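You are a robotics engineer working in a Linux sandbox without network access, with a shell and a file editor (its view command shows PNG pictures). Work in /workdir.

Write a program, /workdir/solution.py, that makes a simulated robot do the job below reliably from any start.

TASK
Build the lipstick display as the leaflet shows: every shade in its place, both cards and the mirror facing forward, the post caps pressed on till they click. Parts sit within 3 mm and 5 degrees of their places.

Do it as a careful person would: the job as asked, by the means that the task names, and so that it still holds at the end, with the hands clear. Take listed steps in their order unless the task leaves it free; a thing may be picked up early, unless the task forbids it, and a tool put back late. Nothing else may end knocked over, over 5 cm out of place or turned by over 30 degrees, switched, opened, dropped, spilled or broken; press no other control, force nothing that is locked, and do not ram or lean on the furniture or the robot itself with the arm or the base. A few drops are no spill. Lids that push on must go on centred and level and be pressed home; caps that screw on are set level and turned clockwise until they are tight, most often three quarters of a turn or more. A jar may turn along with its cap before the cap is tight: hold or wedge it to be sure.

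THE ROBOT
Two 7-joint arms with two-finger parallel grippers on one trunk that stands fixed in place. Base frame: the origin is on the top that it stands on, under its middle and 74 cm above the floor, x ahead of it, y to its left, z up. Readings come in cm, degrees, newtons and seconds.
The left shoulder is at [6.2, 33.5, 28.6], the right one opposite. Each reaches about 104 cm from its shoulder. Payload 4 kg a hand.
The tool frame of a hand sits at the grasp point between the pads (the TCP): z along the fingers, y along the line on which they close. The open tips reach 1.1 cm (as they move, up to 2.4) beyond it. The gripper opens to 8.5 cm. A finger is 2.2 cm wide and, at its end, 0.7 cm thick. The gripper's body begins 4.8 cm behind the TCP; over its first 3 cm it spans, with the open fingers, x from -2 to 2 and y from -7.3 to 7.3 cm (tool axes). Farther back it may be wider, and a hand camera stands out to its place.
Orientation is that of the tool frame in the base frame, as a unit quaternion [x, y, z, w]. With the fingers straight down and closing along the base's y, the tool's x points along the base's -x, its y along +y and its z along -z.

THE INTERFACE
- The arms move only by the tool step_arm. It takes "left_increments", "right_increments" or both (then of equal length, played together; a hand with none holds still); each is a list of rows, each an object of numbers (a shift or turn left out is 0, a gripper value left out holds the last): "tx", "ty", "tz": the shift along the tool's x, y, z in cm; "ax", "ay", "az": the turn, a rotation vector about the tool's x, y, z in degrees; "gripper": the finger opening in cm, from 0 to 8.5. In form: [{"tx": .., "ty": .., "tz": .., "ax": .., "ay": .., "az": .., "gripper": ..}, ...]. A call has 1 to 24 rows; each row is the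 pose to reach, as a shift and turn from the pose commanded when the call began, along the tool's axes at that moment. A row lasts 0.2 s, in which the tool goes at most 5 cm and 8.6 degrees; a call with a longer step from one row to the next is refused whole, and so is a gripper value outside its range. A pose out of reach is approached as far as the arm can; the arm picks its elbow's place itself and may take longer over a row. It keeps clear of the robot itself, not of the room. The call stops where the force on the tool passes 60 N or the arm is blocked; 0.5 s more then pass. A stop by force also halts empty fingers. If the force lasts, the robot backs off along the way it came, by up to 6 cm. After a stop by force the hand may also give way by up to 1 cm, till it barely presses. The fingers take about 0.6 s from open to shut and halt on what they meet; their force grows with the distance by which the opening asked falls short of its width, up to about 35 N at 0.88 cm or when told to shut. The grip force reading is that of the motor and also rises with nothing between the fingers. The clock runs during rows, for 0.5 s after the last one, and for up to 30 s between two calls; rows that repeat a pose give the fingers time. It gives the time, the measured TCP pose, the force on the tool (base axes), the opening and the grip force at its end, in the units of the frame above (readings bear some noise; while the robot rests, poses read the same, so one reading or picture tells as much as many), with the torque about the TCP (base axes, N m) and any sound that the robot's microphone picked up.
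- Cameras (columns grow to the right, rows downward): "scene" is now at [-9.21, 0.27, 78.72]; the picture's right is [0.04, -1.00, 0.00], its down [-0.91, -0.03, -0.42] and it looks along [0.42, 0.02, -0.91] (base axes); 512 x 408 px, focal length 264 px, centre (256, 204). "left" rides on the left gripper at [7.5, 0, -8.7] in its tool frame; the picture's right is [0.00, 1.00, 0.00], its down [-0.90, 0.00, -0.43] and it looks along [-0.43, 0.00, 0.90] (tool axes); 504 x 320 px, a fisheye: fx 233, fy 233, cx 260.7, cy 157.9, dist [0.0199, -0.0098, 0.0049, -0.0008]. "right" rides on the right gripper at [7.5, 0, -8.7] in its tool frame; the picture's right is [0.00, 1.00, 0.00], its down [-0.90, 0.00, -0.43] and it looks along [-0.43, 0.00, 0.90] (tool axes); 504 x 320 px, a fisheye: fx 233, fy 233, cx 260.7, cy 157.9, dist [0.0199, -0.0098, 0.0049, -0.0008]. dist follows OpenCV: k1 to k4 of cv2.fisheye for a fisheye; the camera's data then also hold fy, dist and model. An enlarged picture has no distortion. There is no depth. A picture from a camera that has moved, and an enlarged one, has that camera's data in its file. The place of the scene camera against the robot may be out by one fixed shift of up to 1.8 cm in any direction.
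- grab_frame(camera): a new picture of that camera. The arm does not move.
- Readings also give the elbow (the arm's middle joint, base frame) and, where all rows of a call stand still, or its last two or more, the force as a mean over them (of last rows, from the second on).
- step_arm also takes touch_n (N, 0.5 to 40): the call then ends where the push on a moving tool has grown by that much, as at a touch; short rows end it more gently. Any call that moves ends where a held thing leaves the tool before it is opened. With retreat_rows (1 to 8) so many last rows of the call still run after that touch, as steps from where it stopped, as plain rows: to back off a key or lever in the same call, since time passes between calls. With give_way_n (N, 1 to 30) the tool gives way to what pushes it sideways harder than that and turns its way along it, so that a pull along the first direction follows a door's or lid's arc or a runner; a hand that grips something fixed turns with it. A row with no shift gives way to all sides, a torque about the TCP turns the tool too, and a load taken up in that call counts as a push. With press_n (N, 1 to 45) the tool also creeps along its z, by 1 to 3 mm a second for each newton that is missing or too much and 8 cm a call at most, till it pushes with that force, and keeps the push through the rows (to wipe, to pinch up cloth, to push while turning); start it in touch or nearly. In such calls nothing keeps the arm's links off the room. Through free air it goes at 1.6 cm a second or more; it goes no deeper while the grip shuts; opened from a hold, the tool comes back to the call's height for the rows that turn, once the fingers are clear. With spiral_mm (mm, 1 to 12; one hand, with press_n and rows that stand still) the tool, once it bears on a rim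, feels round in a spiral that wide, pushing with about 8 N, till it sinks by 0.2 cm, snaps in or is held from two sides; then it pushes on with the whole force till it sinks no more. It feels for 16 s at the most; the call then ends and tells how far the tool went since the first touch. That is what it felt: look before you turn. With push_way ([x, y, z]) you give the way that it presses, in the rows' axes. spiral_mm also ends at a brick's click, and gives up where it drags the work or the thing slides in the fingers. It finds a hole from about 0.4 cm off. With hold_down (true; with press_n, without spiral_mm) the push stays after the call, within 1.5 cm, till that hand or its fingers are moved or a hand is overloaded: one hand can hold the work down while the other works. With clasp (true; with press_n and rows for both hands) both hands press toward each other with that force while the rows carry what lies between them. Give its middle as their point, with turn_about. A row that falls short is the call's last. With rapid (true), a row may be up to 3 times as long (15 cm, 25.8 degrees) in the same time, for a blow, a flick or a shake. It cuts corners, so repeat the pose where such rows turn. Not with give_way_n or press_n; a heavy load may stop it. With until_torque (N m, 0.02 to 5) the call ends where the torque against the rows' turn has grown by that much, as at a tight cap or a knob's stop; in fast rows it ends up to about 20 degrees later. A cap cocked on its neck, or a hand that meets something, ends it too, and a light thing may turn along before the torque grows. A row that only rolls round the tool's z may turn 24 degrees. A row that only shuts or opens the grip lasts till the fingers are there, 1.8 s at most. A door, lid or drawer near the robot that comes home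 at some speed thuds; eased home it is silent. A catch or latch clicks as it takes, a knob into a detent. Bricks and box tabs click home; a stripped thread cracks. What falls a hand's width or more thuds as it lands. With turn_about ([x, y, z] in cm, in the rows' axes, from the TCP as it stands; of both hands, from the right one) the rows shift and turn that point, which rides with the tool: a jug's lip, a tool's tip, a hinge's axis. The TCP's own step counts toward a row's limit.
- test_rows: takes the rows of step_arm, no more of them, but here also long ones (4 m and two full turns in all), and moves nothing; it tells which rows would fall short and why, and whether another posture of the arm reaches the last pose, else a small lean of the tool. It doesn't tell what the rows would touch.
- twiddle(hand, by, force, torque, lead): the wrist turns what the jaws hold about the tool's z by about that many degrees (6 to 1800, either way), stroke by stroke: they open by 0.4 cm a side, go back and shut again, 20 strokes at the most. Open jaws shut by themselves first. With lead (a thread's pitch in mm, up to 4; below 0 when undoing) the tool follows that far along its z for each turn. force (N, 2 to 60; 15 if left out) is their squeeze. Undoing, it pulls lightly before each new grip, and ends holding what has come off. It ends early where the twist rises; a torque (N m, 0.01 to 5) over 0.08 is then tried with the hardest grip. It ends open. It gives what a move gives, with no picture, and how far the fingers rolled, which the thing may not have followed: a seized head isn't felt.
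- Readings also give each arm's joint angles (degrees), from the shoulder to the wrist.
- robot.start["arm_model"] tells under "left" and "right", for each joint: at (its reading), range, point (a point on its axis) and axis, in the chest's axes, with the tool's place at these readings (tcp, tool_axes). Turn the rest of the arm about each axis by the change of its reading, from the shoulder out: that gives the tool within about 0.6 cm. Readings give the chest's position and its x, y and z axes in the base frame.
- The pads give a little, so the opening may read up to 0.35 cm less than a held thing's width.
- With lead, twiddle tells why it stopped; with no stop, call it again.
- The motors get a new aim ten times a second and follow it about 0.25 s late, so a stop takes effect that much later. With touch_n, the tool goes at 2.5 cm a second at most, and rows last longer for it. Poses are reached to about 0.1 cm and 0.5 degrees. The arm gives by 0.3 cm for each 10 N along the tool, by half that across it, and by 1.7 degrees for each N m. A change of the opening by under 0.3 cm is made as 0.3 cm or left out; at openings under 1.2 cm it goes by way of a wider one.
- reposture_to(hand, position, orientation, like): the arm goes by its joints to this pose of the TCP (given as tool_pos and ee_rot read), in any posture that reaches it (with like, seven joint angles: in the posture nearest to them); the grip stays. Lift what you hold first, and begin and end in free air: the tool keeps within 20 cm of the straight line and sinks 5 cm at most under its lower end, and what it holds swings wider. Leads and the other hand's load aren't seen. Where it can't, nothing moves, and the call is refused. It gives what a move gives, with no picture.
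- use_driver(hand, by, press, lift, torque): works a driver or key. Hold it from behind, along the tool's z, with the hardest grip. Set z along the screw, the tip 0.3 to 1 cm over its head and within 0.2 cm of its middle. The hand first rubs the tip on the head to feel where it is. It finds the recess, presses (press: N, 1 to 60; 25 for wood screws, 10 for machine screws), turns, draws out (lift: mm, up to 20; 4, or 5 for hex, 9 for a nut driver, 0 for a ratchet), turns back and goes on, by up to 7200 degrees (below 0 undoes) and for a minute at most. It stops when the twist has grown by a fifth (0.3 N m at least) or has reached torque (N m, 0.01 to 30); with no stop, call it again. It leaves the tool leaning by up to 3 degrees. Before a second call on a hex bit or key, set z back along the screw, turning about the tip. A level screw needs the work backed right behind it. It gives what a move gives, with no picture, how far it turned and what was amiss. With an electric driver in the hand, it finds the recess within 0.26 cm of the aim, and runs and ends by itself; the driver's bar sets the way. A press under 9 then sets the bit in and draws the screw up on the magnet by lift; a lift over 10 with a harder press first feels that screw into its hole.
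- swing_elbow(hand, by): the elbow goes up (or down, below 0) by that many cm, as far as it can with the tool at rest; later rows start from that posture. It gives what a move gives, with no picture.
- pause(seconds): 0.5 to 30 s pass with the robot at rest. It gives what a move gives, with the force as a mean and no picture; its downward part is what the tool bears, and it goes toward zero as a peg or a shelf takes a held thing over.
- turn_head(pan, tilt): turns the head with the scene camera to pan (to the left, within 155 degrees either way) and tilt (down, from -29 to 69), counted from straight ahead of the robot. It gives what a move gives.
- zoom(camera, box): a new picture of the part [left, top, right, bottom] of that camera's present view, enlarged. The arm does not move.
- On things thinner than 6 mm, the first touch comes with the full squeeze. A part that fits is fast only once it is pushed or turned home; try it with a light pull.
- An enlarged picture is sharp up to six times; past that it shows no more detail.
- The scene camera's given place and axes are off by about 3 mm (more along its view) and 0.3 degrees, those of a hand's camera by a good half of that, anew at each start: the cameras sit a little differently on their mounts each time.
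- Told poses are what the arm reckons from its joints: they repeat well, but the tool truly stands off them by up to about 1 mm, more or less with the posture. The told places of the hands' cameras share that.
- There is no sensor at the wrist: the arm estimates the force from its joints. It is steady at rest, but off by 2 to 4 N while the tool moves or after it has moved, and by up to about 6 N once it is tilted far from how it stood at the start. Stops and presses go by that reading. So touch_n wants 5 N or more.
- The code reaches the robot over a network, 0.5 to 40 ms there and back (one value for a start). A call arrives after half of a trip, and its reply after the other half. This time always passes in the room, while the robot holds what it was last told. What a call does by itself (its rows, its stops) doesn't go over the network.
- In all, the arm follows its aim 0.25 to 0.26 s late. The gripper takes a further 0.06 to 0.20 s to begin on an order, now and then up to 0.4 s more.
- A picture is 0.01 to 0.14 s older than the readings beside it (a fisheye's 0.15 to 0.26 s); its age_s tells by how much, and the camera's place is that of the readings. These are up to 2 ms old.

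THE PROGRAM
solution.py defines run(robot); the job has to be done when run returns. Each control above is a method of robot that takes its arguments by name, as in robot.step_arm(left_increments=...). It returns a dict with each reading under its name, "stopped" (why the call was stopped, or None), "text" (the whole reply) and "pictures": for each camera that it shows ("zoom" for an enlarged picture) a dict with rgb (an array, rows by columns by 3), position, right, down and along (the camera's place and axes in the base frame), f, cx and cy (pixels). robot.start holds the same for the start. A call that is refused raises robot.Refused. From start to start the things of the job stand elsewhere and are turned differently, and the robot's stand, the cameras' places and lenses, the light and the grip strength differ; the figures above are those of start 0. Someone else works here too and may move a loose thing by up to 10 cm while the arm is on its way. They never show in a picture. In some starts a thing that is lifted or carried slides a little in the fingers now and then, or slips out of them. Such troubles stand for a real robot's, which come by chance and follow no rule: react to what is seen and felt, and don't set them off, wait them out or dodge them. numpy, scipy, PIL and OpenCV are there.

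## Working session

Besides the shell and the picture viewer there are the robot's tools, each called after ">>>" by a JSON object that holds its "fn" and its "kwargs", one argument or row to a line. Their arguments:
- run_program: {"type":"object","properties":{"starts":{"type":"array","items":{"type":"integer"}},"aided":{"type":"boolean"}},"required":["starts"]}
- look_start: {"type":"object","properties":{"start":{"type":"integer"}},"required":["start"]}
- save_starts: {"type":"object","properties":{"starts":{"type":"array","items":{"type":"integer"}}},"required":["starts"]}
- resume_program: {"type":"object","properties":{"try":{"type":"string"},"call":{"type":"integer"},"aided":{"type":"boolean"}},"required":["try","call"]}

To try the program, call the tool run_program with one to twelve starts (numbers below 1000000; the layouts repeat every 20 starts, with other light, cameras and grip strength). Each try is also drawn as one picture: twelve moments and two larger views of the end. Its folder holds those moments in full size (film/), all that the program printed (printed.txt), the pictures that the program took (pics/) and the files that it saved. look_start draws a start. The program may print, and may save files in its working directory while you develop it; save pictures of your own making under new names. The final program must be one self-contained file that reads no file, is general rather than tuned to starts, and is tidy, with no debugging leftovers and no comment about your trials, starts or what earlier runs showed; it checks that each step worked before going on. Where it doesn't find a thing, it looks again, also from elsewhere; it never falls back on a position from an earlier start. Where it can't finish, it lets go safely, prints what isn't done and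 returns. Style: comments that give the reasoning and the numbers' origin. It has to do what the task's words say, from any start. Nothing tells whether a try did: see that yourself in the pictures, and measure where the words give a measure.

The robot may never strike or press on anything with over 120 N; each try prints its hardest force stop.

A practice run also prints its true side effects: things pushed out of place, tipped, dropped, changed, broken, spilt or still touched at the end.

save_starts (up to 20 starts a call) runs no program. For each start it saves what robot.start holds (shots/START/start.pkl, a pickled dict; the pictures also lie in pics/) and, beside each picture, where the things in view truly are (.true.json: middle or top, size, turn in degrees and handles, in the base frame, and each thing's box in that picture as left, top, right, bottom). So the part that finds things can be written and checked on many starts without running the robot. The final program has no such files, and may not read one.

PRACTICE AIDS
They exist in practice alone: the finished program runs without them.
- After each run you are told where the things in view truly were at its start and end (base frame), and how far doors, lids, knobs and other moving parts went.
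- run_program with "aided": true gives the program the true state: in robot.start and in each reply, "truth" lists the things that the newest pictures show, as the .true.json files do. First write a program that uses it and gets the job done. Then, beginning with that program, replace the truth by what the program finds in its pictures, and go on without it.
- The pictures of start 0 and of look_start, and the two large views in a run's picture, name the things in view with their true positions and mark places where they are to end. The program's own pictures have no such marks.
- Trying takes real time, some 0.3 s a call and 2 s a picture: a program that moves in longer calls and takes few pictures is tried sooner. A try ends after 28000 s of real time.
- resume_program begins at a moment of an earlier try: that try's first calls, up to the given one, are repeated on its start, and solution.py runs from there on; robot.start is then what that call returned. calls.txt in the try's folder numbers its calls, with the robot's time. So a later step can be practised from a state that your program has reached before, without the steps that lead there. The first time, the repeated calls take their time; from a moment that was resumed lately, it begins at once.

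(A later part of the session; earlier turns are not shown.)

>>> {"fn": "run_program", "kwargs": {
  "starts": [10,11,12,13,14,15,16,17,18,19],
  "aided": true
}}

```text
start 10: the program ran to its end; ended at 42 s after 59 calls; force stops 0; side effects: none; picture: runs/010_start10/film.png
truly, at the start (base frame, cm): grooved post middle [42.0, 40.0, 8.9], turned -90.0 degrees; grooved post middle [42.0, 34.0, 8.9], turned -90.0 degrees; header card middle [46.3, 31.5, 4.0], turned -90.0 degrees; shade strip middle [37.7, 31.5, 2.4], turned -90.0 degrees; round mirror middle [42.0, 24.5, 6.6], turned -90.0 degrees; gloss riser middle [11.9, 19.7, 2.2], turned 169.0 degrees; wand pot middle [14.2, -3.3, 3.4], turned 41.0 degrees; red tester lipstick middle [14.9, -20.0, 3.6], turned -86.0 degrees; orange tester lipstick middle [28.4, -35.1, 3.6], turned -93.0 degrees; pink tester lipstick middle [35.9, -39.2, 3.6], turned -121.0 degrees; purple tester lipstick middle [19.4, -36.2, 3.6], turned -33.0 degrees; beige tester lipstick middle [18.1, -40.9, 3.6], turned 72.0 degrees; brown tester lipstick middle [34.4, -32.5, 3.6], turned 13.0 degrees; pink tester gloss middle [42.7, -37.4, 3.9], turned -97.0 degrees; orange tester gloss middle [38.2, -44.4, 3.9], turned -101.0 degrees; red tester gloss middle [29.1, -28.1, 3.9], turned -56.0 degrees
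truly, at the end (base frame, cm): grooved post middle [42.0, 40.0, 8.9], turned -90.0 degrees; grooved post middle [42.0, 34.0, 8.9], turned -90.0 degrees; header card middle [46.3, 31.5, 4.0], turned -90.0 degrees; shade strip middle [37.7, 31.5, 2.4], turned -90.0 degrees; round mirror middle [42.0, 24.5, 6.6], turned -90.0 degrees; gloss riser middle [11.9, 19.7, 2.2], turned 169.0 degrees; wand pot middle [14.2, -3.3, 3.4], turned 41.0 degrees; red tester lipstick middle [14.9, -20.0, 3.6], turned -86.0 degrees; orange tester lipstick middle [28.4, -35.1, 3.6], turned -93.0 degrees; pink tester lipstick middle [35.9, -39.2, 3.6], turned -121.0 degrees; purple tester lipstick middle [19.4, -36.2, 3.6], turned -33.0 degrees; beige tester lipstick middle [18.1, -40.9, 3.6], turned 72.0 degrees; brown tester lipstick middle [34.4, -32.5, 3.6], turned 13.0 degrees; pink tester gloss middle [42.7, -37.4, 3.9], turned -97.0 degrees; orange tester gloss middle [38.2, -44.4, 3.9], turned -101.0 degrees; red tester gloss middle [29.1, -28.1, 3.9], turned -56.0 degrees

start 11: the program ran to its end; ended at 44 s after 59 calls; force stops 0; side effects: none; picture: runs/010_start11/film.png
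truly, at the start (base frame, cm): grooved post middle [42.0, 40.0, 8.9], turned -90.0 degrees; grooved post middle [42.0, 34.0, 8.9], turned -90.0 degrees; header card middle [46.3, 31.5, 4.0], turned -90.0 degrees; shade strip middle [37.7, 31.5, 2.4], turned -90.0 degrees; round mirror middle [42.0, 24.5, 6.6], turned -90.0 degrees; gloss riser middle [20.1, 37.6, 2.2], turned 80.0 degrees; wand pot middle [55.9, 31.9, 3.4], turned 9.0 degrees; red tester lipstick middle [11.2, -21.8, 3.6], turned 99.0 degrees; orange tester lipstick middle [44.6, -41.1, 3.6], turned -109.0 degrees; pink tester lipstick middle [44.7, -16.3, 3.6], turned -79.0 degrees; purple tester lipstick middle [26.9, -31.1, 3.6], turned 171.0 degrees; beige tester lipstick middle [48.8, 1.0, 3.6], turned 89.0 degrees; brown tester lipstick middle [20.5, -36.4, 3.6], turned 131.0 degrees; pink tester gloss middle [45.2, -30.1, 3.9], turned -114.0 degrees; orange tester gloss middle [39.8, -42.9, 3.9], turned -81.0 degrees; red tester gloss middle [35.6, -22.5, 3.9], turned -52.0 degrees
truly, at the end (base frame, cm): grooved post middle [42.0, 40.0, 8.9], turned -90.0 degrees; grooved post middle [42.0, 34.0, 8.9], turned -90.0 degrees; header card middle [46.3, 31.5, 4.0], turned -90.0 degrees; shade strip middle [37.7, 31.5, 2.4], turned -90.0 degrees; round mirror middle [42.0, 24.5, 6.6], turned -90.0 degrees; gloss riser middle [20.1, 37.6, 2.2], turned 80.0 degrees; wand pot middle [55.9, 31.9, 3.4], turned 9.0 degrees; red tester lipstick middle [11.2, -21.8, 3.6], turned 99.0 degrees; orange tester lipstick middle [44.6, -41.1, 3.6], turned -109.0 degrees; pink tester lipstick middle [44.7, -16.3, 3.6], turned -79.0 degrees; purple tester lipstick middle [26.9, -31.1, 3.6], turned 171.0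 degrees; beige tester lipstick middle [48.8, 1.0, 3.6], turned 89.0 degrees; brown tester lipstick middle [20.5, -36.4, 3.6], turned 131.0 degrees; pink tester gloss middle [45.2, -30.1, 3.9], turned -114.0 degrees; orange tester gloss middle [39.8, -42.9, 3.9], turned -81.0 degrees; red tester gloss middle [35.6, -22.5, 3.9], turned -52.0 degrees

start 12: the program ran to its end; ended at 46 s after 59 calls; force stops 0; side effects: none; picture: runs/010_start12/film.png
truly, at the start (base frame, cm): grooved post middle [42.0, 35.0, 8.9], turned -90.0 degrees; grooved post middle [42.0, 29.0, 8.9], turned -90.0 degrees; header card middle [46.3, 26.5, 4.0], turned -90.0 degrees; shade strip middle [37.7, 26.5, 2.4], turned -90.0 degrees; round mirror middle [42.0, 19.5, 6.6], turned -90.0 degrees; gloss riser middle [25.7, 31.3, 2.2], turned -94.0 degrees; wand pot middle [61.4, 13.7, 3.4], turned -131.0 degrees; red tester lipstick middle [21.0, -1.9, 3.6], turned -73.0 degrees; orange tester lipstick middle [25.4, -44.2, 3.6], turned -150.0 degrees; pink tester lipstick middle [46.7, -21.4, 3.6], turned -43.0 degrees; purple tester lipstick middle [8.2, -6.1, 3.6], turned -49.0 degrees; beige tester lipstick middle [19.3, -27.7, 3.6], turned 4.0 degrees; brown tester lipstick middle [32.6, -37.3, 3.6], turned 99.0 degrees; pink tester gloss middle [36.5, -43.0, 3.9], turned -127.0 degrees; orange tester gloss middle [45.9, -39.9, 3.9], turned -123.0 degrees; red tester gloss middle [42.2, -27.9, 3.9], turned -85.0 degrees
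truly, at the end (base frame, cm): grooved post middle [42.0, 35.0, 8.9], turned -90.0 degrees; grooved post middle [42.0, 29.0, 8.9], turned -90.0 degrees; header card middle [46.3, 26.5, 4.0], turned -90.0 degrees; shade strip middle [37.7, 26.5, 2.4], turned -90.0 degrees; round mirror middle [42.0, 19.5, 6.6], turned -90.0 degrees; gloss riser middle [25.7, 31.3, 2.2], turned -94.0 degrees; wand pot middle [61.4, 13.7, 3.4], turned -131.0 degrees; red tester lipstick middle [21.0, -1.9, 3.6], turned -73.0 degrees; orange tester lipstick middle [25.4, -44.2, 3.6], turned -150.0 degrees; pink tester lipstick middle [46.7, -21.4, 3.6], turned -43.0 degrees; purple tester lipstick middle [8.2, -6.1, 3.6], turned -49.0 degrees; beige tester lipstick middle [19.3, -27.7, 3.6], turned 4.0 degrees; brown tester lipstick middle [32.6, -37.3, 3.6], turned 99.0 degrees; pink tester gloss middle [36.5, -43.0, 3.9], turned -127.0 degrees; orange tester gloss middle [45.9, -39.9, 3.9], turned -123.0 degrees; red tester gloss middle [42.2, -27.9, 3.9], turned -85.0 degrees

start 13: the program ran to its end; ended at 51 s after 60 calls; force stops 0; side effects: none; picture: runs/010_start13/film.png
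truly, at the start (base frame, cm): grooved post middle [32.0, 50.0, 8.9], turned -90.0 degrees; grooved post middle [32.0, 44.0, 8.9], turned -90.0 degrees; header card middle [36.3, 41.5, 4.0], turned -90.0 degrees; shade strip middle [27.7, 41.5, 2.4], turned -90.0 degrees; round mirror middle [32.0, 34.5, 6.6], turned -90.0 degrees; gloss riser middle [-3.8, 46.6, 2.2], turned 79.0 degrees; wand pot middle [45.2, 23.7, 3.4], turned -159.0 degrees; red tester lipstick middle [14.1, -21.0, 3.6], turned -144.0 degrees; orange tester lipstick middle [19.4, -28.8, 3.6], turned 151.0 degrees; pink tester lipstick middle [21.9, -21.5, 3.6], turned -61.0 degrees; purple tester lipstick middle [5.9, 13.2, 3.6], turned -68.0 degrees; beige tester lipstick middle [9.0, -14.8, 3.6], turned -1.0 degrees; brown tester lipstick middle [15.5, -14.9, 3.6], turned -112.0 degrees; pink tester gloss middle [26.6, -18.5, 3.9], turned -124.0 degrees; orange tester gloss middle [30.7, -36.9, 3.9], turned -64.0 degrees; red tester gloss middle [27.6, -14.1, 3.9], turned -95.0 degrees
truly, at the end (base frame, cm): grooved post middle [32.0, 50.0, 8.9], turned -90.0 degrees; grooved post middle [32.0, 44.0, 8.9], turned -90.0 degrees; header card middle [36.3, 41.5, 4.0], turned -90.0 degrees; shade strip middle [27.7, 41.5, 2.4], turned -90.0 degrees; round mirror middle [32.0, 34.5, 6.6], turned -90.0 degrees; gloss riser middle [-3.8, 46.6, 2.2], turned 79.0 degrees; wand pot middle [45.2, 23.7, 3.4], turned -159.0 degrees; red tester lipstick middle [14.1, -21.0, 3.6], turned -144.0 degrees; orange tester lipstick middle [19.4, -28.8, 3.6], turned 151.0 degrees; pink tester lipstick middle [21.9, -21.5, 3.6], turned -61.0 degrees; purple tester lipstick middle [5.9, 13.2, 3.6], turned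 -68.0 degrees; beige tester lipstick middle [9.0, -14.8, 3.6], turned -1.0 degrees; brown tester lipstick middle [15.5, -14.9, 3.6], turned -112.0 degrees; pink tester gloss middle [26.6, -18.5, 3.9], turned -124.0 degrees; orange tester gloss middle [30.7, -36.9, 3.9], turned -64.0 degrees; red tester gloss middle [27.6, -14.1, 3.9], turned -95.0 degrees

start 14: the program ran to its end; ended at 48 s after 60 calls; force stops 0; side effects: none; picture: runs/010_start14/film.png
truly, at the start (base frame, cm): grooved post middle [42.0, 30.0, 8.9], turned -90.0 degrees; grooved post middle [42.0, 24.0, 8.9], turned -90.0 degrees; header card middle [46.3, 21.5, 4.0], turned -90.0 degrees; shade strip middle [37.7, 21.5, 2.4], turned -90.0 degrees; round mirror middle [42.0, 14.5, 6.6], turned -90.0 degrees; gloss riser middle [56.7, 20.2, 2.2], turned 32.0 degrees; wand pot middle [26.8, 15.4, 3.4], turned 92.0 degrees; red tester lipstick middle [16.6, -33.4, 3.6], turned -148.0 degrees; orange tester lipstick middle [33.4, -40.1, 3.6], turned -107.0 degrees; pink tester lipstick middle [31.2, -32.6, 3.6], turned -167.0 degrees; purple tester lipstick middle [13.2, -43.5, 3.6], turned 25.0 degrees; beige tester lipstick middle [18.4, -51.7, 3.6], turned -156.0 degrees; brown tester lipstick middle [23.3, -51.2, 3.6], turned 2.0 degrees; pink tester gloss middle [35.0, -46.1, 3.9], turned -91.0 degrees; orange tester gloss middle [30.9, -46.6, 3.9], turned -60.0 degrees; red tester gloss middle [35.8, -30.1, 3.9], turned -73.0 degrees
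truly, at the end (base frame, cm): grooved post middle [42.0, 30.0, 8.9], turned -90.0 degrees; grooved post middle [42.0, 24.0, 8.9], turned -90.0 degrees; header card middle [46.3, 21.5, 4.0], turned -90.0 degrees; shade strip middle [37.7, 21.5, 2.4], turned -90.0 degrees; round mirror middle [42.0, 14.5, 6.6], turned -90.0 degrees; gloss riser middle [56.7, 20.2, 2.2], turned 32.0 degrees; wand pot middle [26.8, 15.4, 3.4], turned 92.0 degrees; red tester lipstick middle [16.6, -33.4, 3.6], turned -148.0 degrees; orange tester lipstick middle [33.4, -40.1, 3.6], turned -107.0 degrees; pink tester lipstick middle [31.2, -32.6, 3.6], turned -167.0 degrees; purple tester lipstick middle [13.2, -43.5, 3.6], turned 25.0 degrees; beige tester lipstick middle [18.4, -51.7, 3.6], turned -156.0 degrees; brown tester lipstick middle [23.3, -51.2, 3.6], turned 2.0 degrees; pink tester gloss middle [35.0, -46.1, 3.9], turned -91.0 degrees; orange tester gloss middle [30.9, -46.6, 3.9], turned -60.0 degrees; red tester gloss middle [35.8, -30.1, 3.9], turned -73.0 degrees

start 15: the program ran to its end; ended at 44 s after 59 calls; force stops 0; side effects: none; picture: runs/010_start15/film.png
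truly, at the start (base frame, cm): grooved post middle [32.0, 40.0, 8.9], turned -90.0 degrees; grooved post middle [32.0, 34.0, 8.9], turned -90.0 degrees; header card middle [36.3, 31.5, 4.0], turned -90.0 degrees; shade strip middle [27.7, 31.5, 2.4], turned -90.0 degrees; round mirror middle [32.0, 24.5, 6.6], turned -90.0 degrees; gloss riser middle [45.0, 0.1, 2.2], turned -20.0 degrees; wand pot middle [44.2, 27.2, 3.4], turned 93.0 degrees; red tester lipstick middle [13.1, -29.5, 3.6], turned -103.0 degrees; orange tester lipstick middle [26.0, -22.0, 3.6], turned -79.0 degrees; pink tester lipstick middle [18.7, -25.8, 3.6], turned -148.0 degrees; purple tester lipstick middle [-0.9, -38.4, 3.6], turned 115.0 degrees; beige tester lipstick middle [18.9, -38.2, 3.6], turned -106.0 degrees; brown tester lipstick middle [25.0, -48.5, 3.6], turned 2.0 degrees; pink tester gloss middle [25.4, -36.8, 3.9], turned -59.0 degrees; orange tester gloss middle [29.9, -43.9, 3.9], turned -84.0 degrees; red tester gloss middle [34.7, -13.3, 3.9], turned -82.0 degrees
truly, at the end (base frame, cm): grooved post middle [32.0, 40.0, 8.9], turned -90.0 degrees; grooved post middle [32.0, 34.0, 8.9], turned -90.0 degrees; header card middle [36.3, 31.5, 4.0], turned -90.0 degrees; shade strip middle [27.7, 31.5, 2.4], turned -90.0 degrees; round mirror middle [32.0, 24.5, 6.6], turned -90.0 degrees; gloss riser middle [45.0, 0.1, 2.2], turned -20.0 degrees; wand pot middle [44.2, 27.2, 3.4], turned 93.0 degrees; red tester lipstick middle [13.1, -29.5, 3.6], turned -103.0 degrees; orange tester lipstick middle [26.0, -22.0, 3.6], turned -79.0 degrees; pink tester lipstick middle [18.7, -25.8, 3.6], turned -148.0 degrees; purple tester lipstick middle [-0.9, -38.4, 3.6], turned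 115.0 degrees; beige tester lipstick middle [18.9, -38.2, 3.6], turned -106.0 degrees; brown tester lipstick middle [25.0, -48.5, 3.6], turned 2.0 degrees; pink tester gloss middle [25.4, -36.8, 3.9], turned -59.0 degrees; orange tester gloss middle [29.9, -43.9, 3.9], turned -84.0 degrees; red tester gloss middle [34.7, -13.3, 3.9], turned -82.0 degrees

start 16: the program ran to its end; ended at 43 s after 59 calls; force stops 0; side effects: none; picture: runs/010_start16/film.png
truly, at the start (base frame, cm): grooved post middle [42.0, 40.0, 8.9], turned -90.0 degrees; grooved post middle [42.0, 34.0, 8.9], turned -90.0 degrees; header card middle [46.3, 31.5, 4.0], turned -90.0 degrees; shade strip middle [37.7, 31.5, 2.4], turned -90.0 degrees; round mirror middle [42.0, 24.5, 6.6], turned -90.0 degrees; gloss riser middle [61.9, 30.6, 2.2], turned 118.0 degrees; wand pot middle [30.2, 26.1, 3.4], turned -129.0 degrees; red tester lipstick middle [13.7, -26.0, 3.6], turned -91.0 degrees; orange tester lipstick middle [15.5, -4.3, 3.6], turned -104.0 degrees; pink tester lipstick middle [28.9, -21.0, 3.6], turned -112.0 degrees; purple tester lipstick middle [21.5, -15.5, 3.6], turned 87.0 degrees; beige tester lipstick middle [15.6, 1.1, 3.6], turned -59.0 degrees; brown tester lipstick middle [19.2, -38.2, 3.6], turned -163.0 degrees; pink tester gloss middle [30.7, -37.5, 3.9], turned -65.0 degrees; orange tester gloss middle [36.0, -36.2, 3.9], turned -83.0 degrees; red tester gloss middle [42.0, -21.7, 3.9], turned -99.0 degrees
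truly, at the end (base frame, cm): grooved post middle [42.0, 40.0, 8.9], turned -90.0 degrees; grooved post middle [42.0, 34.0, 8.9], turned -90.0 degrees; header card middle [46.3, 31.5, 4.0], turned -90.0 degrees; shade strip middle [37.7, 31.5, 2.4], turned -90.0 degrees; round mirror middle [42.0, 24.5, 6.6], turned -90.0 degrees; gloss riser middle [61.9, 30.6, 2.2], turned 118.0 degrees; wand pot middle [30.2, 26.1, 3.4], turned -129.0 degrees; red tester lipstick middle [13.7, -26.0, 3.6], turned -91.0 degrees; orange tester lipstick middle [15.5, -4.3, 3.6], turned -104.0 degrees; pink tester lipstick middle [28.9, -21.0, 3.6], turned -112.0 degrees; purple tester lipstick middle [21.5, -15.5, 3.6], turned 87.0 degrees; beige tester lipstick middle [15.6, 1.1, 3.6], turned -59.0 degrees; brown tester lipstick middle [19.2, -38.2, 3.6], turned -163.0 degrees; pink tester gloss middle [30.7, -37.5, 3.9], turned -65.0 degrees; orange tester gloss middle [36.0, -36.2, 3.9], turned -83.0 degrees; red tester gloss middle [42.0, -21.7, 3.9], turned -99.0 degrees

start 17: the program ran to its end; ended at 50 s after 59 calls; force stops 0; side effects: none; picture: runs/010_start17/film.png
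truly, at the start (base frame, cm): grooved post middle [42.0, 40.0, 8.9], turned -90.0 degrees; grooved post middle [42.0, 34.0, 8.9], turned -90.0 degrees; header card middle [46.3, 31.5, 4.0], turned -90.0 degrees; shade strip middle [37.7, 31.5, 2.4], turned -90.0 degrees; round mirror middle [42.0, 24.5, 6.6], turned -90.0 degrees; gloss riser middle [44.9, 49.9, 2.2], turned 164.0 degrees; wand pot middle [47.4, 8.8, 3.4], turned -109.0 degrees; red tester lipstick middle [34.1, -34.3, 3.6], turned -9.0 degrees; orange tester lipstick middle [17.1, -23.3, 3.6], turned -173.0 degrees; pink tester lipstick middle [33.0, -44.3, 3.6], turned 137.0 degrees; purple tester lipstick middle [30.6, -38.6, 3.6], turned 118.0 degrees; beige tester lipstick middle [33.0, -51.8, 3.6], turned -85.0 degrees; brown tester lipstick middle [54.0, 2.5, 3.6], turned 161.0 degrees; pink tester gloss middle [37.0, -40.0, 3.9], turned -92.0 degrees; orange tester gloss middle [44.2, -46.4, 3.9], turned -72.0 degrees; red tester gloss middle [39.6, -24.0, 3.9], turned -88.0 degrees
truly, at the end (base frame, cm): grooved post middle [42.0, 40.0, 8.9], turned -90.0 degrees; grooved post middle [42.0, 34.0, 8.9], turned -90.0 degrees; header card middle [46.3, 31.5, 4.0], turned -90.0 degrees; shade strip middle [37.7, 31.5, 2.4], turned -90.0 degrees; round mirror middle [42.0, 24.5, 6.6], turned -90.0 degrees; gloss riser middle [44.9, 49.9, 2.2], turned 164.0 degrees; wand pot middle [47.4, 8.8, 3.4], turned -109.0 degrees; red tester lipstick middle [34.1, -34.3, 3.6], turned -9.0 degrees; orange tester lipstick middle [17.1, -23.3, 3.6], turned -173.0 degrees; pink tester lipstick middle [33.0, -44.3, 3.6], turned 137.0 degrees; purple tester lipstick middle [30.6, -38.6, 3.6], turned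 118.0 degrees; beige tester lipstick middle [33.0, -51.8, 3.6], turned -85.0 degrees; brown tester lipstick middle [54.0, 2.5, 3.6], turned 161.0 degrees; pink tester gloss middle [37.0, -40.0, 3.9], turned -92.0 degrees; orange tester gloss middle [44.2, -46.4, 3.9], turned -72.0 degrees; red tester gloss middle [39.6, -24.0, 3.9], turned -88.0 degrees

start 18: the program ran to its end; ended at 44 s after 59 calls; force stops 0; side effects: none; picture: runs/010_start18/film.png
truly, at the start (base frame, cm): grooved post middle [42.0, 35.0, 8.9], turned -90.0 degrees; grooved post middle [42.0, 29.0, 8.9], turned -90.0 degrees; header card middle [46.3, 26.5, 4.0], turned -90.0 degrees; shade strip middle [37.7, 26.5, 2.4], turned -90.0 degrees; round mirror middle [42.0, 19.5, 6.6], turned -90.0 degrees; gloss riser middle [29.3, 29.1, 2.2], turned 84.0 degrees; wand pot middle [11.1, -4.6, 3.4], turned -148.0 degrees; red tester lipstick middle [29.4, -29.8, 3.6], turned 127.0 degrees; orange tester lipstick middle [36.0, -49.0, 3.6], turned -3.0 degrees; pink tester lipstick middle [30.9, -37.3, 3.6], turned 32.0 degrees; purple tester lipstick middle [35.1, -60.9, 3.6], turned -147.0 degrees; beige tester lipstick middle [16.8, -4.1, 3.6], turned 46.0 degrees; brown tester lipstick middle [47.3, -10.6, 3.6], turned -140.0 degrees; pink tester gloss middle [45.5, -43.9, 3.9], turned -93.0 degrees; orange tester gloss middle [41.8, -48.4, 3.9], turned -91.0 degrees; red tester gloss middle [34.9, -26.5, 3.9], turned -62.0 degrees
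truly, at the end (base frame, cm): grooved post middle [42.0, 35.0, 8.9], turned -90.0 degrees; grooved post middle [42.0, 29.0, 8.9], turned -90.0 degrees; header card middle [46.3, 26.5, 4.0], turned -90.0 degrees; shade strip middle [37.7, 26.5, 2.4], turned -90.0 degrees; round mirror middle [42.0, 19.5, 6.6], turned -90.0 degrees; gloss riser middle [29.3, 29.1, 2.2], turned 84.0 degrees; wand pot middle [11.1, -4.6, 3.4], turned -148.0 degrees; red tester lipstick middle [29.4, -29.8, 3.6], turned 127.0 degrees; orange tester lipstick middle [36.0, -49.0, 3.6], turned -3.0 degrees; pink tester lipstick middle [30.9, -37.3, 3.6], turned 32.0 degrees; purple tester lipstick middle [35.1, -60.9, 3.6], turned -147.0 degrees; beige tester lipstick middle [16.8, -4.1, 3.6], turned 46.0 degrees; brown tester lipstick middle [47.3, -10.6, 3.6], turned -140.0 degrees; pink tester gloss middle [45.5, -43.9, 3.9], turned -93.0 degrees; orange tester gloss middle [41.8, -48.4, 3.9], turned -91.0 degrees; red tester gloss middle [34.9, -26.5, 3.9], turned -62.0 degrees

start 19: the program ran to its end; ended at 48 s after 59 calls; force stops 0; side effects: none; picture: runs/010_start19/film.png
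truly, at the start (base frame, cm): grooved post middle [42.0, 50.0, 8.9], turned -90.0 degrees; grooved post middle [42.0, 44.0, 8.9], turned -90.0 degrees; header card middle [46.3, 41.5, 4.0], turned -90.0 degrees; shade strip middle [37.7, 41.5, 2.4], turned -90.0 degrees; round mirror middle [42.0, 34.5, 6.6], turned -90.0 degrees; gloss riser middle [12.8, 51.3, 2.2], turned -174.0 degrees; wand pot middle [49.6, 14.0, 3.4], turned -25.0 degrees; red tester lipstick middle [12.3, 3.8, 3.6], turned -37.0 degrees; orange tester lipstick middle [18.0, 5.8, 3.6], turned 132.0 degrees; pink tester lipstick middle [26.6, -35.4, 3.6], turned -126.0 degrees; purple tester lipstick middle [16.6, -0.7, 3.6], turned -115.0 degrees; beige tester lipstick middle [24.8, -26.3, 3.6], turned 36.0 degrees; brown tester lipstick middle [26.9, -13.0, 3.6], turned -165.0 degrees; pink tester gloss middle [30.7, -18.3, 3.9], turned -119.0 degrees; orange tester gloss middle [33.5, -32.8, 3.9], turned -117.0 degrees; red tester gloss middle [33.4, -11.6, 3.9], turned -127.0 degrees
truly, at the end (base frame, cm): grooved post middle [42.0, 50.0, 8.9], turned -90.0 degrees; grooved post middle [42.0, 44.0, 8.9], turned -90.0 degrees; header card middle [46.3, 41.5, 4.0], turned -90.0 degrees; shade strip middle [37.7, 41.5, 2.4], turned -90.0 degrees; round mirror middle [42.0, 34.5, 6.6], turned -90.0 degrees; gloss riser middle [12.8, 51.3, 2.2], turned -174.0 degrees; wand pot middle [49.6, 14.0, 3.4], turned -25.0 degrees; red tester lipstick middle [12.3, 3.8, 3.6], turned -37.0 degrees; orange tester lipstick middle [18.0, 5.8, 3.6], turned 132.0 degrees; pink tester lipstick middle [26.6, -35.4, 3.6], turned -126.0 degrees; purple tester lipstick middle [16.6, -0.7, 3.6], turned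 -115.0 degrees; beige tester lipstick middle [24.8, -26.3, 3.6], turned 36.0 degrees; brown tester lipstick middle [26.9, -13.0, 3.6], turned -165.0 degrees; pink tester gloss middle [30.7, -18.3, 3.9], turned -119.0 degrees; orange tester gloss middle [33.5, -32.8, 3.9], turned -117.0 degrees; red tester gloss middle [33.4, -11.6, 3.9], turned -127.0 degrees
```

```bash
cd /workdir && ls -la . src dev runs | head -100 && cat src/a_head.py src/b_view.py src/c_arm.py
```

```text
.:
total 48
drwxr-xr-x  9 agent agent  4096 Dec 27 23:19 .
drwxr-xr-x 22 root  root   4096 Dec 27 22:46 ..
drwxr-xr-x  2 agent agent  4096 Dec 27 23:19 dev
drwxr-xr-x  2 agent agent  4096 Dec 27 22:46 pics
drwxr-xr-x 31 agent agent  4096 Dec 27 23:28 runs
drwxr-xr-x 22 agent agent  4096 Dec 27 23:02 shots
-rw-r--r--  1 agent agent 10827 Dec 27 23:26 solution.py
drwxr-xr-x  2 agent agent  4096 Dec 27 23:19 src
drwxr-xr-x  3 agent agent  4096 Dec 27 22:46 start0
drwxr-xr-x  2 agent agent  4096 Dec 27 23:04 tmp

dev:
total 32
drwxr-xr-x 2 agent agent 4096 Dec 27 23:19 .
drwxr-xr-x 9 agent agent 4096 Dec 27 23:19 ..
-rw-r--r-- 1 agent agent 4675 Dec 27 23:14 base.py
-rw-r--r-- 1 agent agent 2953 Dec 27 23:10 cal1.py
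-rw-r--r-- 1 agent agent 1581 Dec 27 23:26 collect.py
-rw-r--r-- 1 agent agent  743 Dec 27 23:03 mont.py
-rw-r--r-- 1 agent agent 1298 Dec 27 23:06 tools.py

runs:
total 124
drwxr-xr-x 31 agent agent 4096 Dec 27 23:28 .
drwxr-xr-x  9 agent agent 4096 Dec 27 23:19 ..
drwxr-xr-x  3 agent agent 4096 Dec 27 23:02 002_start1
drwxr-xr-x  4 agent agent 4096 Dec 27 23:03 003_start0
drwxr-xr-x  4 agent agent 4096 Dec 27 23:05 004_start0
drwxr-xr-x  4 agent agent 4096 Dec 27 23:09 005_start0
drwxr-xr-x  4 agent agent 4096 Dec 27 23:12 006_start0
drwxr-xr-x  4 agent agent 4096 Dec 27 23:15 007_start0
drwxr-xr-x  4 agent agent 4096 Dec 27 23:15 007_start4
drwxr-xr-x  4 agent agent 4096 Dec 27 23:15 007_start5
drwxr-xr-x  4 agent agent 4096 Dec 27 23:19 008_start4
drwxr-xr-x  4 agent agent 4096 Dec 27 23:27 009_start0
drwxr-xr-x  4 agent agent 4096 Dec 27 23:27 009_start1
drwxr-xr-x  4 agent agent 4096 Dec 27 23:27 009_start2
drwxr-xr-x  4 agent agent 4096 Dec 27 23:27 009_start3
drwxr-xr-x  4 agent agent 4096 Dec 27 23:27 009_start4
drwxr-xr-x  4 agent agent 4096 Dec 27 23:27 009_start5
drwxr-xr-x  4 agent agent 4096 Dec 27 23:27 009_start6
drwxr-xr-x  4 agent agent 4096 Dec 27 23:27 009_start7
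drwxr-xr-x  4 agent agent 4096 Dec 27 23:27 009_start8
drwxr-xr-x  4 agent agent 4096 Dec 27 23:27 009_start9
drwxr-xr-x  4 agent agent 4096 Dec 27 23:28 010_start10
drwxr-xr-x  4 agent agent 4096 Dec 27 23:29 010_start11
drwxr-xr-x  4 agent agent 4096 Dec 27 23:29 010_start12
drwxr-xr-x  4 agent agent 4096 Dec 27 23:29 010_start13
drwxr-xr-x  4 agent agent 4096 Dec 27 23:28 010_start14
drwxr-xr-x  4 agent agent 4096 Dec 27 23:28 010_start15
drwxr-xr-x  4 agent agent 4096 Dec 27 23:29 010_start16
drwxr-xr-x  4 agent agent 4096 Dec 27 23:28 010_start17
drwxr-xr-x  4 agent agent 4096 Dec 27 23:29 010_start18
drwxr-xr-x  4 agent agent 4096 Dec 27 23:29 010_start19

src:
total 24
drwxr-xr-x 2 agent agent 4096 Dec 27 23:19 .
drwxr-xr-x 9 agent agent 4096 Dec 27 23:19 ..
-rw-r--r-- 1 agent agent 2412 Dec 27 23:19 a_head.py
-rw-r--r-- 1 agent agent 2093 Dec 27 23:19 b_view.py
-rw-r--r-- 1 agent agent 4741 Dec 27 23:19 c_arm.py
"""Builds the lipstick display in the order of its leaflet.

Lengths are in cm, angles in degrees, forces in newtons; places are in the robot's base frame unless said otherwise.
"""
import itertools
from dataclasses import dataclass

import cv2
import numpy as np
from scipy.optimize import least_squares, linear_sum_assignment
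from scipy.spatial.transform import Rotation

UP = np.array([0.0, 0.0, 1.0])


class Trouble(Exception):
    """A step did not work; the text says what was seen or felt."""


# ---------------------------------------------------------------------------------------------------------------------
# Poses, as 4 x 4 matrices
# ---------------------------------------------------------------------------------------------------------------------

def pose(place=(0, 0, 0), axes=None):
    result = np.eye(4)
    result[:3, 3] = place
    if axes is not None:
        result[:3, :3] = axes
    return result


def shift(x=0.0, y=0.0, z=0.0):
    return pose((x, y, z))


def turn(x=0.0, y=0.0, z=0.0):
    """The turn by the rotation vector (x, y, z)."""
    return pose(axes=cv2.Rodrigues(np.radians([float(x), float(y), float(z)]))[0])


def turn_of(frame):
    return Rotation.from_matrix(frame[:3, :3]).as_rotvec(degrees=True)


def inverse(frame):
    return pose(-frame[:3, :3].T @ frame[:3, 3], frame[:3, :3].T)


def carry(frame, points):
    return np.asarray(points, float) @ frame[:3, :3].T + frame[:3, 3]


def yaw_of(frame):
    """The heading of a frame, told by its y axis: that one stays level when a hand pitches."""
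    return np.degrees(np.arctan2(-frame[0, 1], frame[1, 1]))


def tilt_of(frame):
    return np.degrees(np.arccos(np.clip(frame[2, 2], -1, 1)))


def wrap(angle, period=360.0):
    return (angle + period / 2) % period - period / 2


def norm(vectors):
    return np.linalg.norm(vectors, axis=-1)


def unit(vectors):
    return vectors / np.maximum(norm(vectors), 1e-9)[..., None]


def fingers_down(yaw=0.0, pitch=0.0):
    """A hand's turn. At yaw 0 its camera is on the robot's side; with pitch above 0 it leans to its camera's side."""
    return turn(z=yaw) @ turn(y=180 - pitch)


def between(start, end, share):
    """The pose that lies this share of the straight way from start to end."""
    result = start @ turn(*turn_of(inverse(start) @ end) * share)
    result[:3, 3] = start[:3, 3] + (end[:3, 3] - start[:3, 3]) * share
    return result


# ---------------------------------------------------------------------------------------------------------------------
# Pictures
# ---------------------------------------------------------------------------------------------------------------------

# The hand camera in the tool frame, from the robot's description; its axes are the picture's right, down and along.
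CAMERA_MOUNT = pose((7.5, 0, -8.7), np.array([[0, -0.9028, -0.43], [1, 0, 0], [0, -0.43, 0.9028]]))


def camera_pose(picture):
    """The camera's pose as a picture tells it, with the rounded axes made square again."""
    left, _, right = np.linalg.svd(np.array([picture["right"], picture["down"], picture["along"]], float).T)
    return pose(picture["position"], left @ right)


def fisheye_pixels(lens, points):
    """Where points, given in the camera's frame, lie in the plain picture of a hand camera."""
    aside = np.hypot(points[:, 0], points[:, 1]) + 1e-9
    angle = np.arctan2(aside, points[:, 2])
    radius = lens["f"] * angle * (1 + sum(k * angle ** (2 * i + 2) for i, k in enumerate(lens.get("dist", ()))))
    return points[:, :2] * (radius / aside)[:, None] + (lens["cx"], lens["cy"])


class View:
    """An enlarged picture (these have no distortion) with the poses of its camera and of the hand."""

    def __init__(self, picture, camera, hand, opening):
        self.rgb = np.asarray(picture["rgb"], np.float32)
        self.focal = picture["f"]
        # Pixel centres lie at half numbers in the camera's data and at whole ones in an array.
        self.middle = np.array([picture["cx"], picture["cy"]]) - 0.5
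        self.camera, self.hand, self.opening = camera, hand, opening

    @property
    def eye(self):
        return self.camera[:3, 3]

    def pixels(self, points):
        local = (np.asarray(points, float) - self.eye) @ self.camera[:3, :3]
        return self.middle + self.focal * local[..., :2] / np.maximum(local[..., 2:], 1e-3)

    def holds(self, pixels, border=2):
        return np.all((pixels >= border) & (pixels < np.array(self.rgb.shape[1::-1]) - 1 - border), axis=-1)


# ---------------------------------------------------------------------------------------------------------------------
# An arm
# ---------------------------------------------------------------------------------------------------------------------

WIDE = 8.5
ROW_KEYS = ("tx", "ty", "tz", "ax", "ay", "az")
ROWS_A_CALL = 24
# Link lengths, from the joint axes in arm_model.
UPPER_ARM, FOREARM, WRIST_TO_TCP = 42.08, 31.43, 30.95


class Arm:
    """Moves one hand by poses in the base frame and takes its pictures."""

    def __init__(self, robot, side):
        self.robot, self.side = robot, side
        self.lens = robot.start["pictures"][side]
        model = robot.start["arm_model"][side]
        self.shoulder = np.array(robot.start["chest position"]) + (*model["point"][0][:2], model["point"][1][2])
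        self.mount = CAMERA_MOUNT       # where the camera truly sits; calibrate() finds it
        self.offset = np.zeros(3)       # from the places that this arm tells to the frame that both arms share
        self.bias = np.zeros(3)         # from the told TCP to the TCP that the told camera place stands for
        self.note(robot.start)
        self.aim = self.pose            # the commanded pose: rows run along its axes

    def note(self, reply):
        self.reply = reply
        self.told = pose(self.reading("tool_pos"), Rotation.from_quat(self.reading("ee_rot")).as_matrix())
        return reply

    def reading(self, name):
        return np.array(self.reply[f"{self.side}_{name}"], float)

    @property
    def pose(self):
        return shift(*self.offset + self.bias) @ self.told

    @property
    def width(self):
        return float(self.reading("grip_width"))

    def call(self, name, **arguments):
        try:
            return getattr(self.robot, name)(**arguments)
        except self.robot.Refused as refusal:
            raise Trouble(f"{name} was refused: {refusal}") from None

    def rest(self, seconds=0.5):
        return self.note(self.call("pause", seconds=seconds))

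    def rows(self, poses, start, grip=None):
        """Rows that take the hand from start through the poses. They count from the commanded pose, so the small gap
        between that and the measured pose is made up for."""
        result = []
        for goal in poses:
            numbers = np.r_[self.aim[:3, :3].T @ (goal[:3, 3] - start[:3, 3]), turn_of(inverse(start) @ goal)]
            result.append(dict(zip(ROW_KEYS, map(float, numbers)), **({} if grip is None else {"gripper": grip})))
        return result

    def follow(self, way, step=4.0, grip=None, **options):
        """Runs straight from pose to pose in rows of at most step cm and 8 degrees; returns the last reply."""
        start, poses = self.pose, []
        for last, goal in zip([start] + list(way), way):
            count = max(norm(goal[:3, 3] - last[:3, 3]) / step, norm(turn_of(inverse(last) @ goal)) / 8, 1)
            count = int(np.ceil(count - 1e-6))
            poses += [between(last, goal, (i + 1) / count) for i in range(count)]
        for first in range(0, len(poses), ROWS_A_CALL):
            batch = poses[first:first + ROWS_A_CALL]
            rows = self.rows(batch, start, grip)
            self.note(self.call("step_arm", **{f"{self.side}_increments": rows}, **options))
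            self.aim = self.aim @ inverse(start) @ batch[-1]
            if norm(turn_of(inverse(self.aim) @ self.pose)) > 1.0:      # twice what the arm's accuracy explains
                self.aim = self.pose
            if self.reply["stopped"]:
                break
            start = batch[-1]
        return self.reply

    def look(self, points):
        """An enlarged picture that holds the points, as far as the camera sees them."""
        pixels = fisheye_pixels(self.lens, carry(inverse(self.pose @ self.mount), points))
        low, high = pixels.min(0), pixels.max(0)
        return self.zoom(*low, *high)

    def zoom(self, *box):
        size = np.array(self.lens["rgb"].shape[1::-1])
        low, high = np.clip(box[:2], 0, size), np.clip(box[2:], 0, size)
        half = np.maximum(high - low, size[0] / 6) / 2      # more than six times shows no more detail
        middle = np.clip((low + high) / 2, half, size - half)
        box = [int(round(edge)) for edge in (*middle - half, *middle + half)]
        picture = self.call("zoom", camera=self.side, box=box)["pictures"]["zoom"]
        # The camera's data have more digits than the tool's reading, so the hand's pose is taken from them.
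        told = camera_pose(picture) @ inverse(CAMERA_MOUNT)
        self.bias = told[:3, 3] - self.told[:3, 3]
        self.told[:3, :3] = told[:3, :3]
        return View(picture, self.pose @ self.mount, self.pose, self.width)
```

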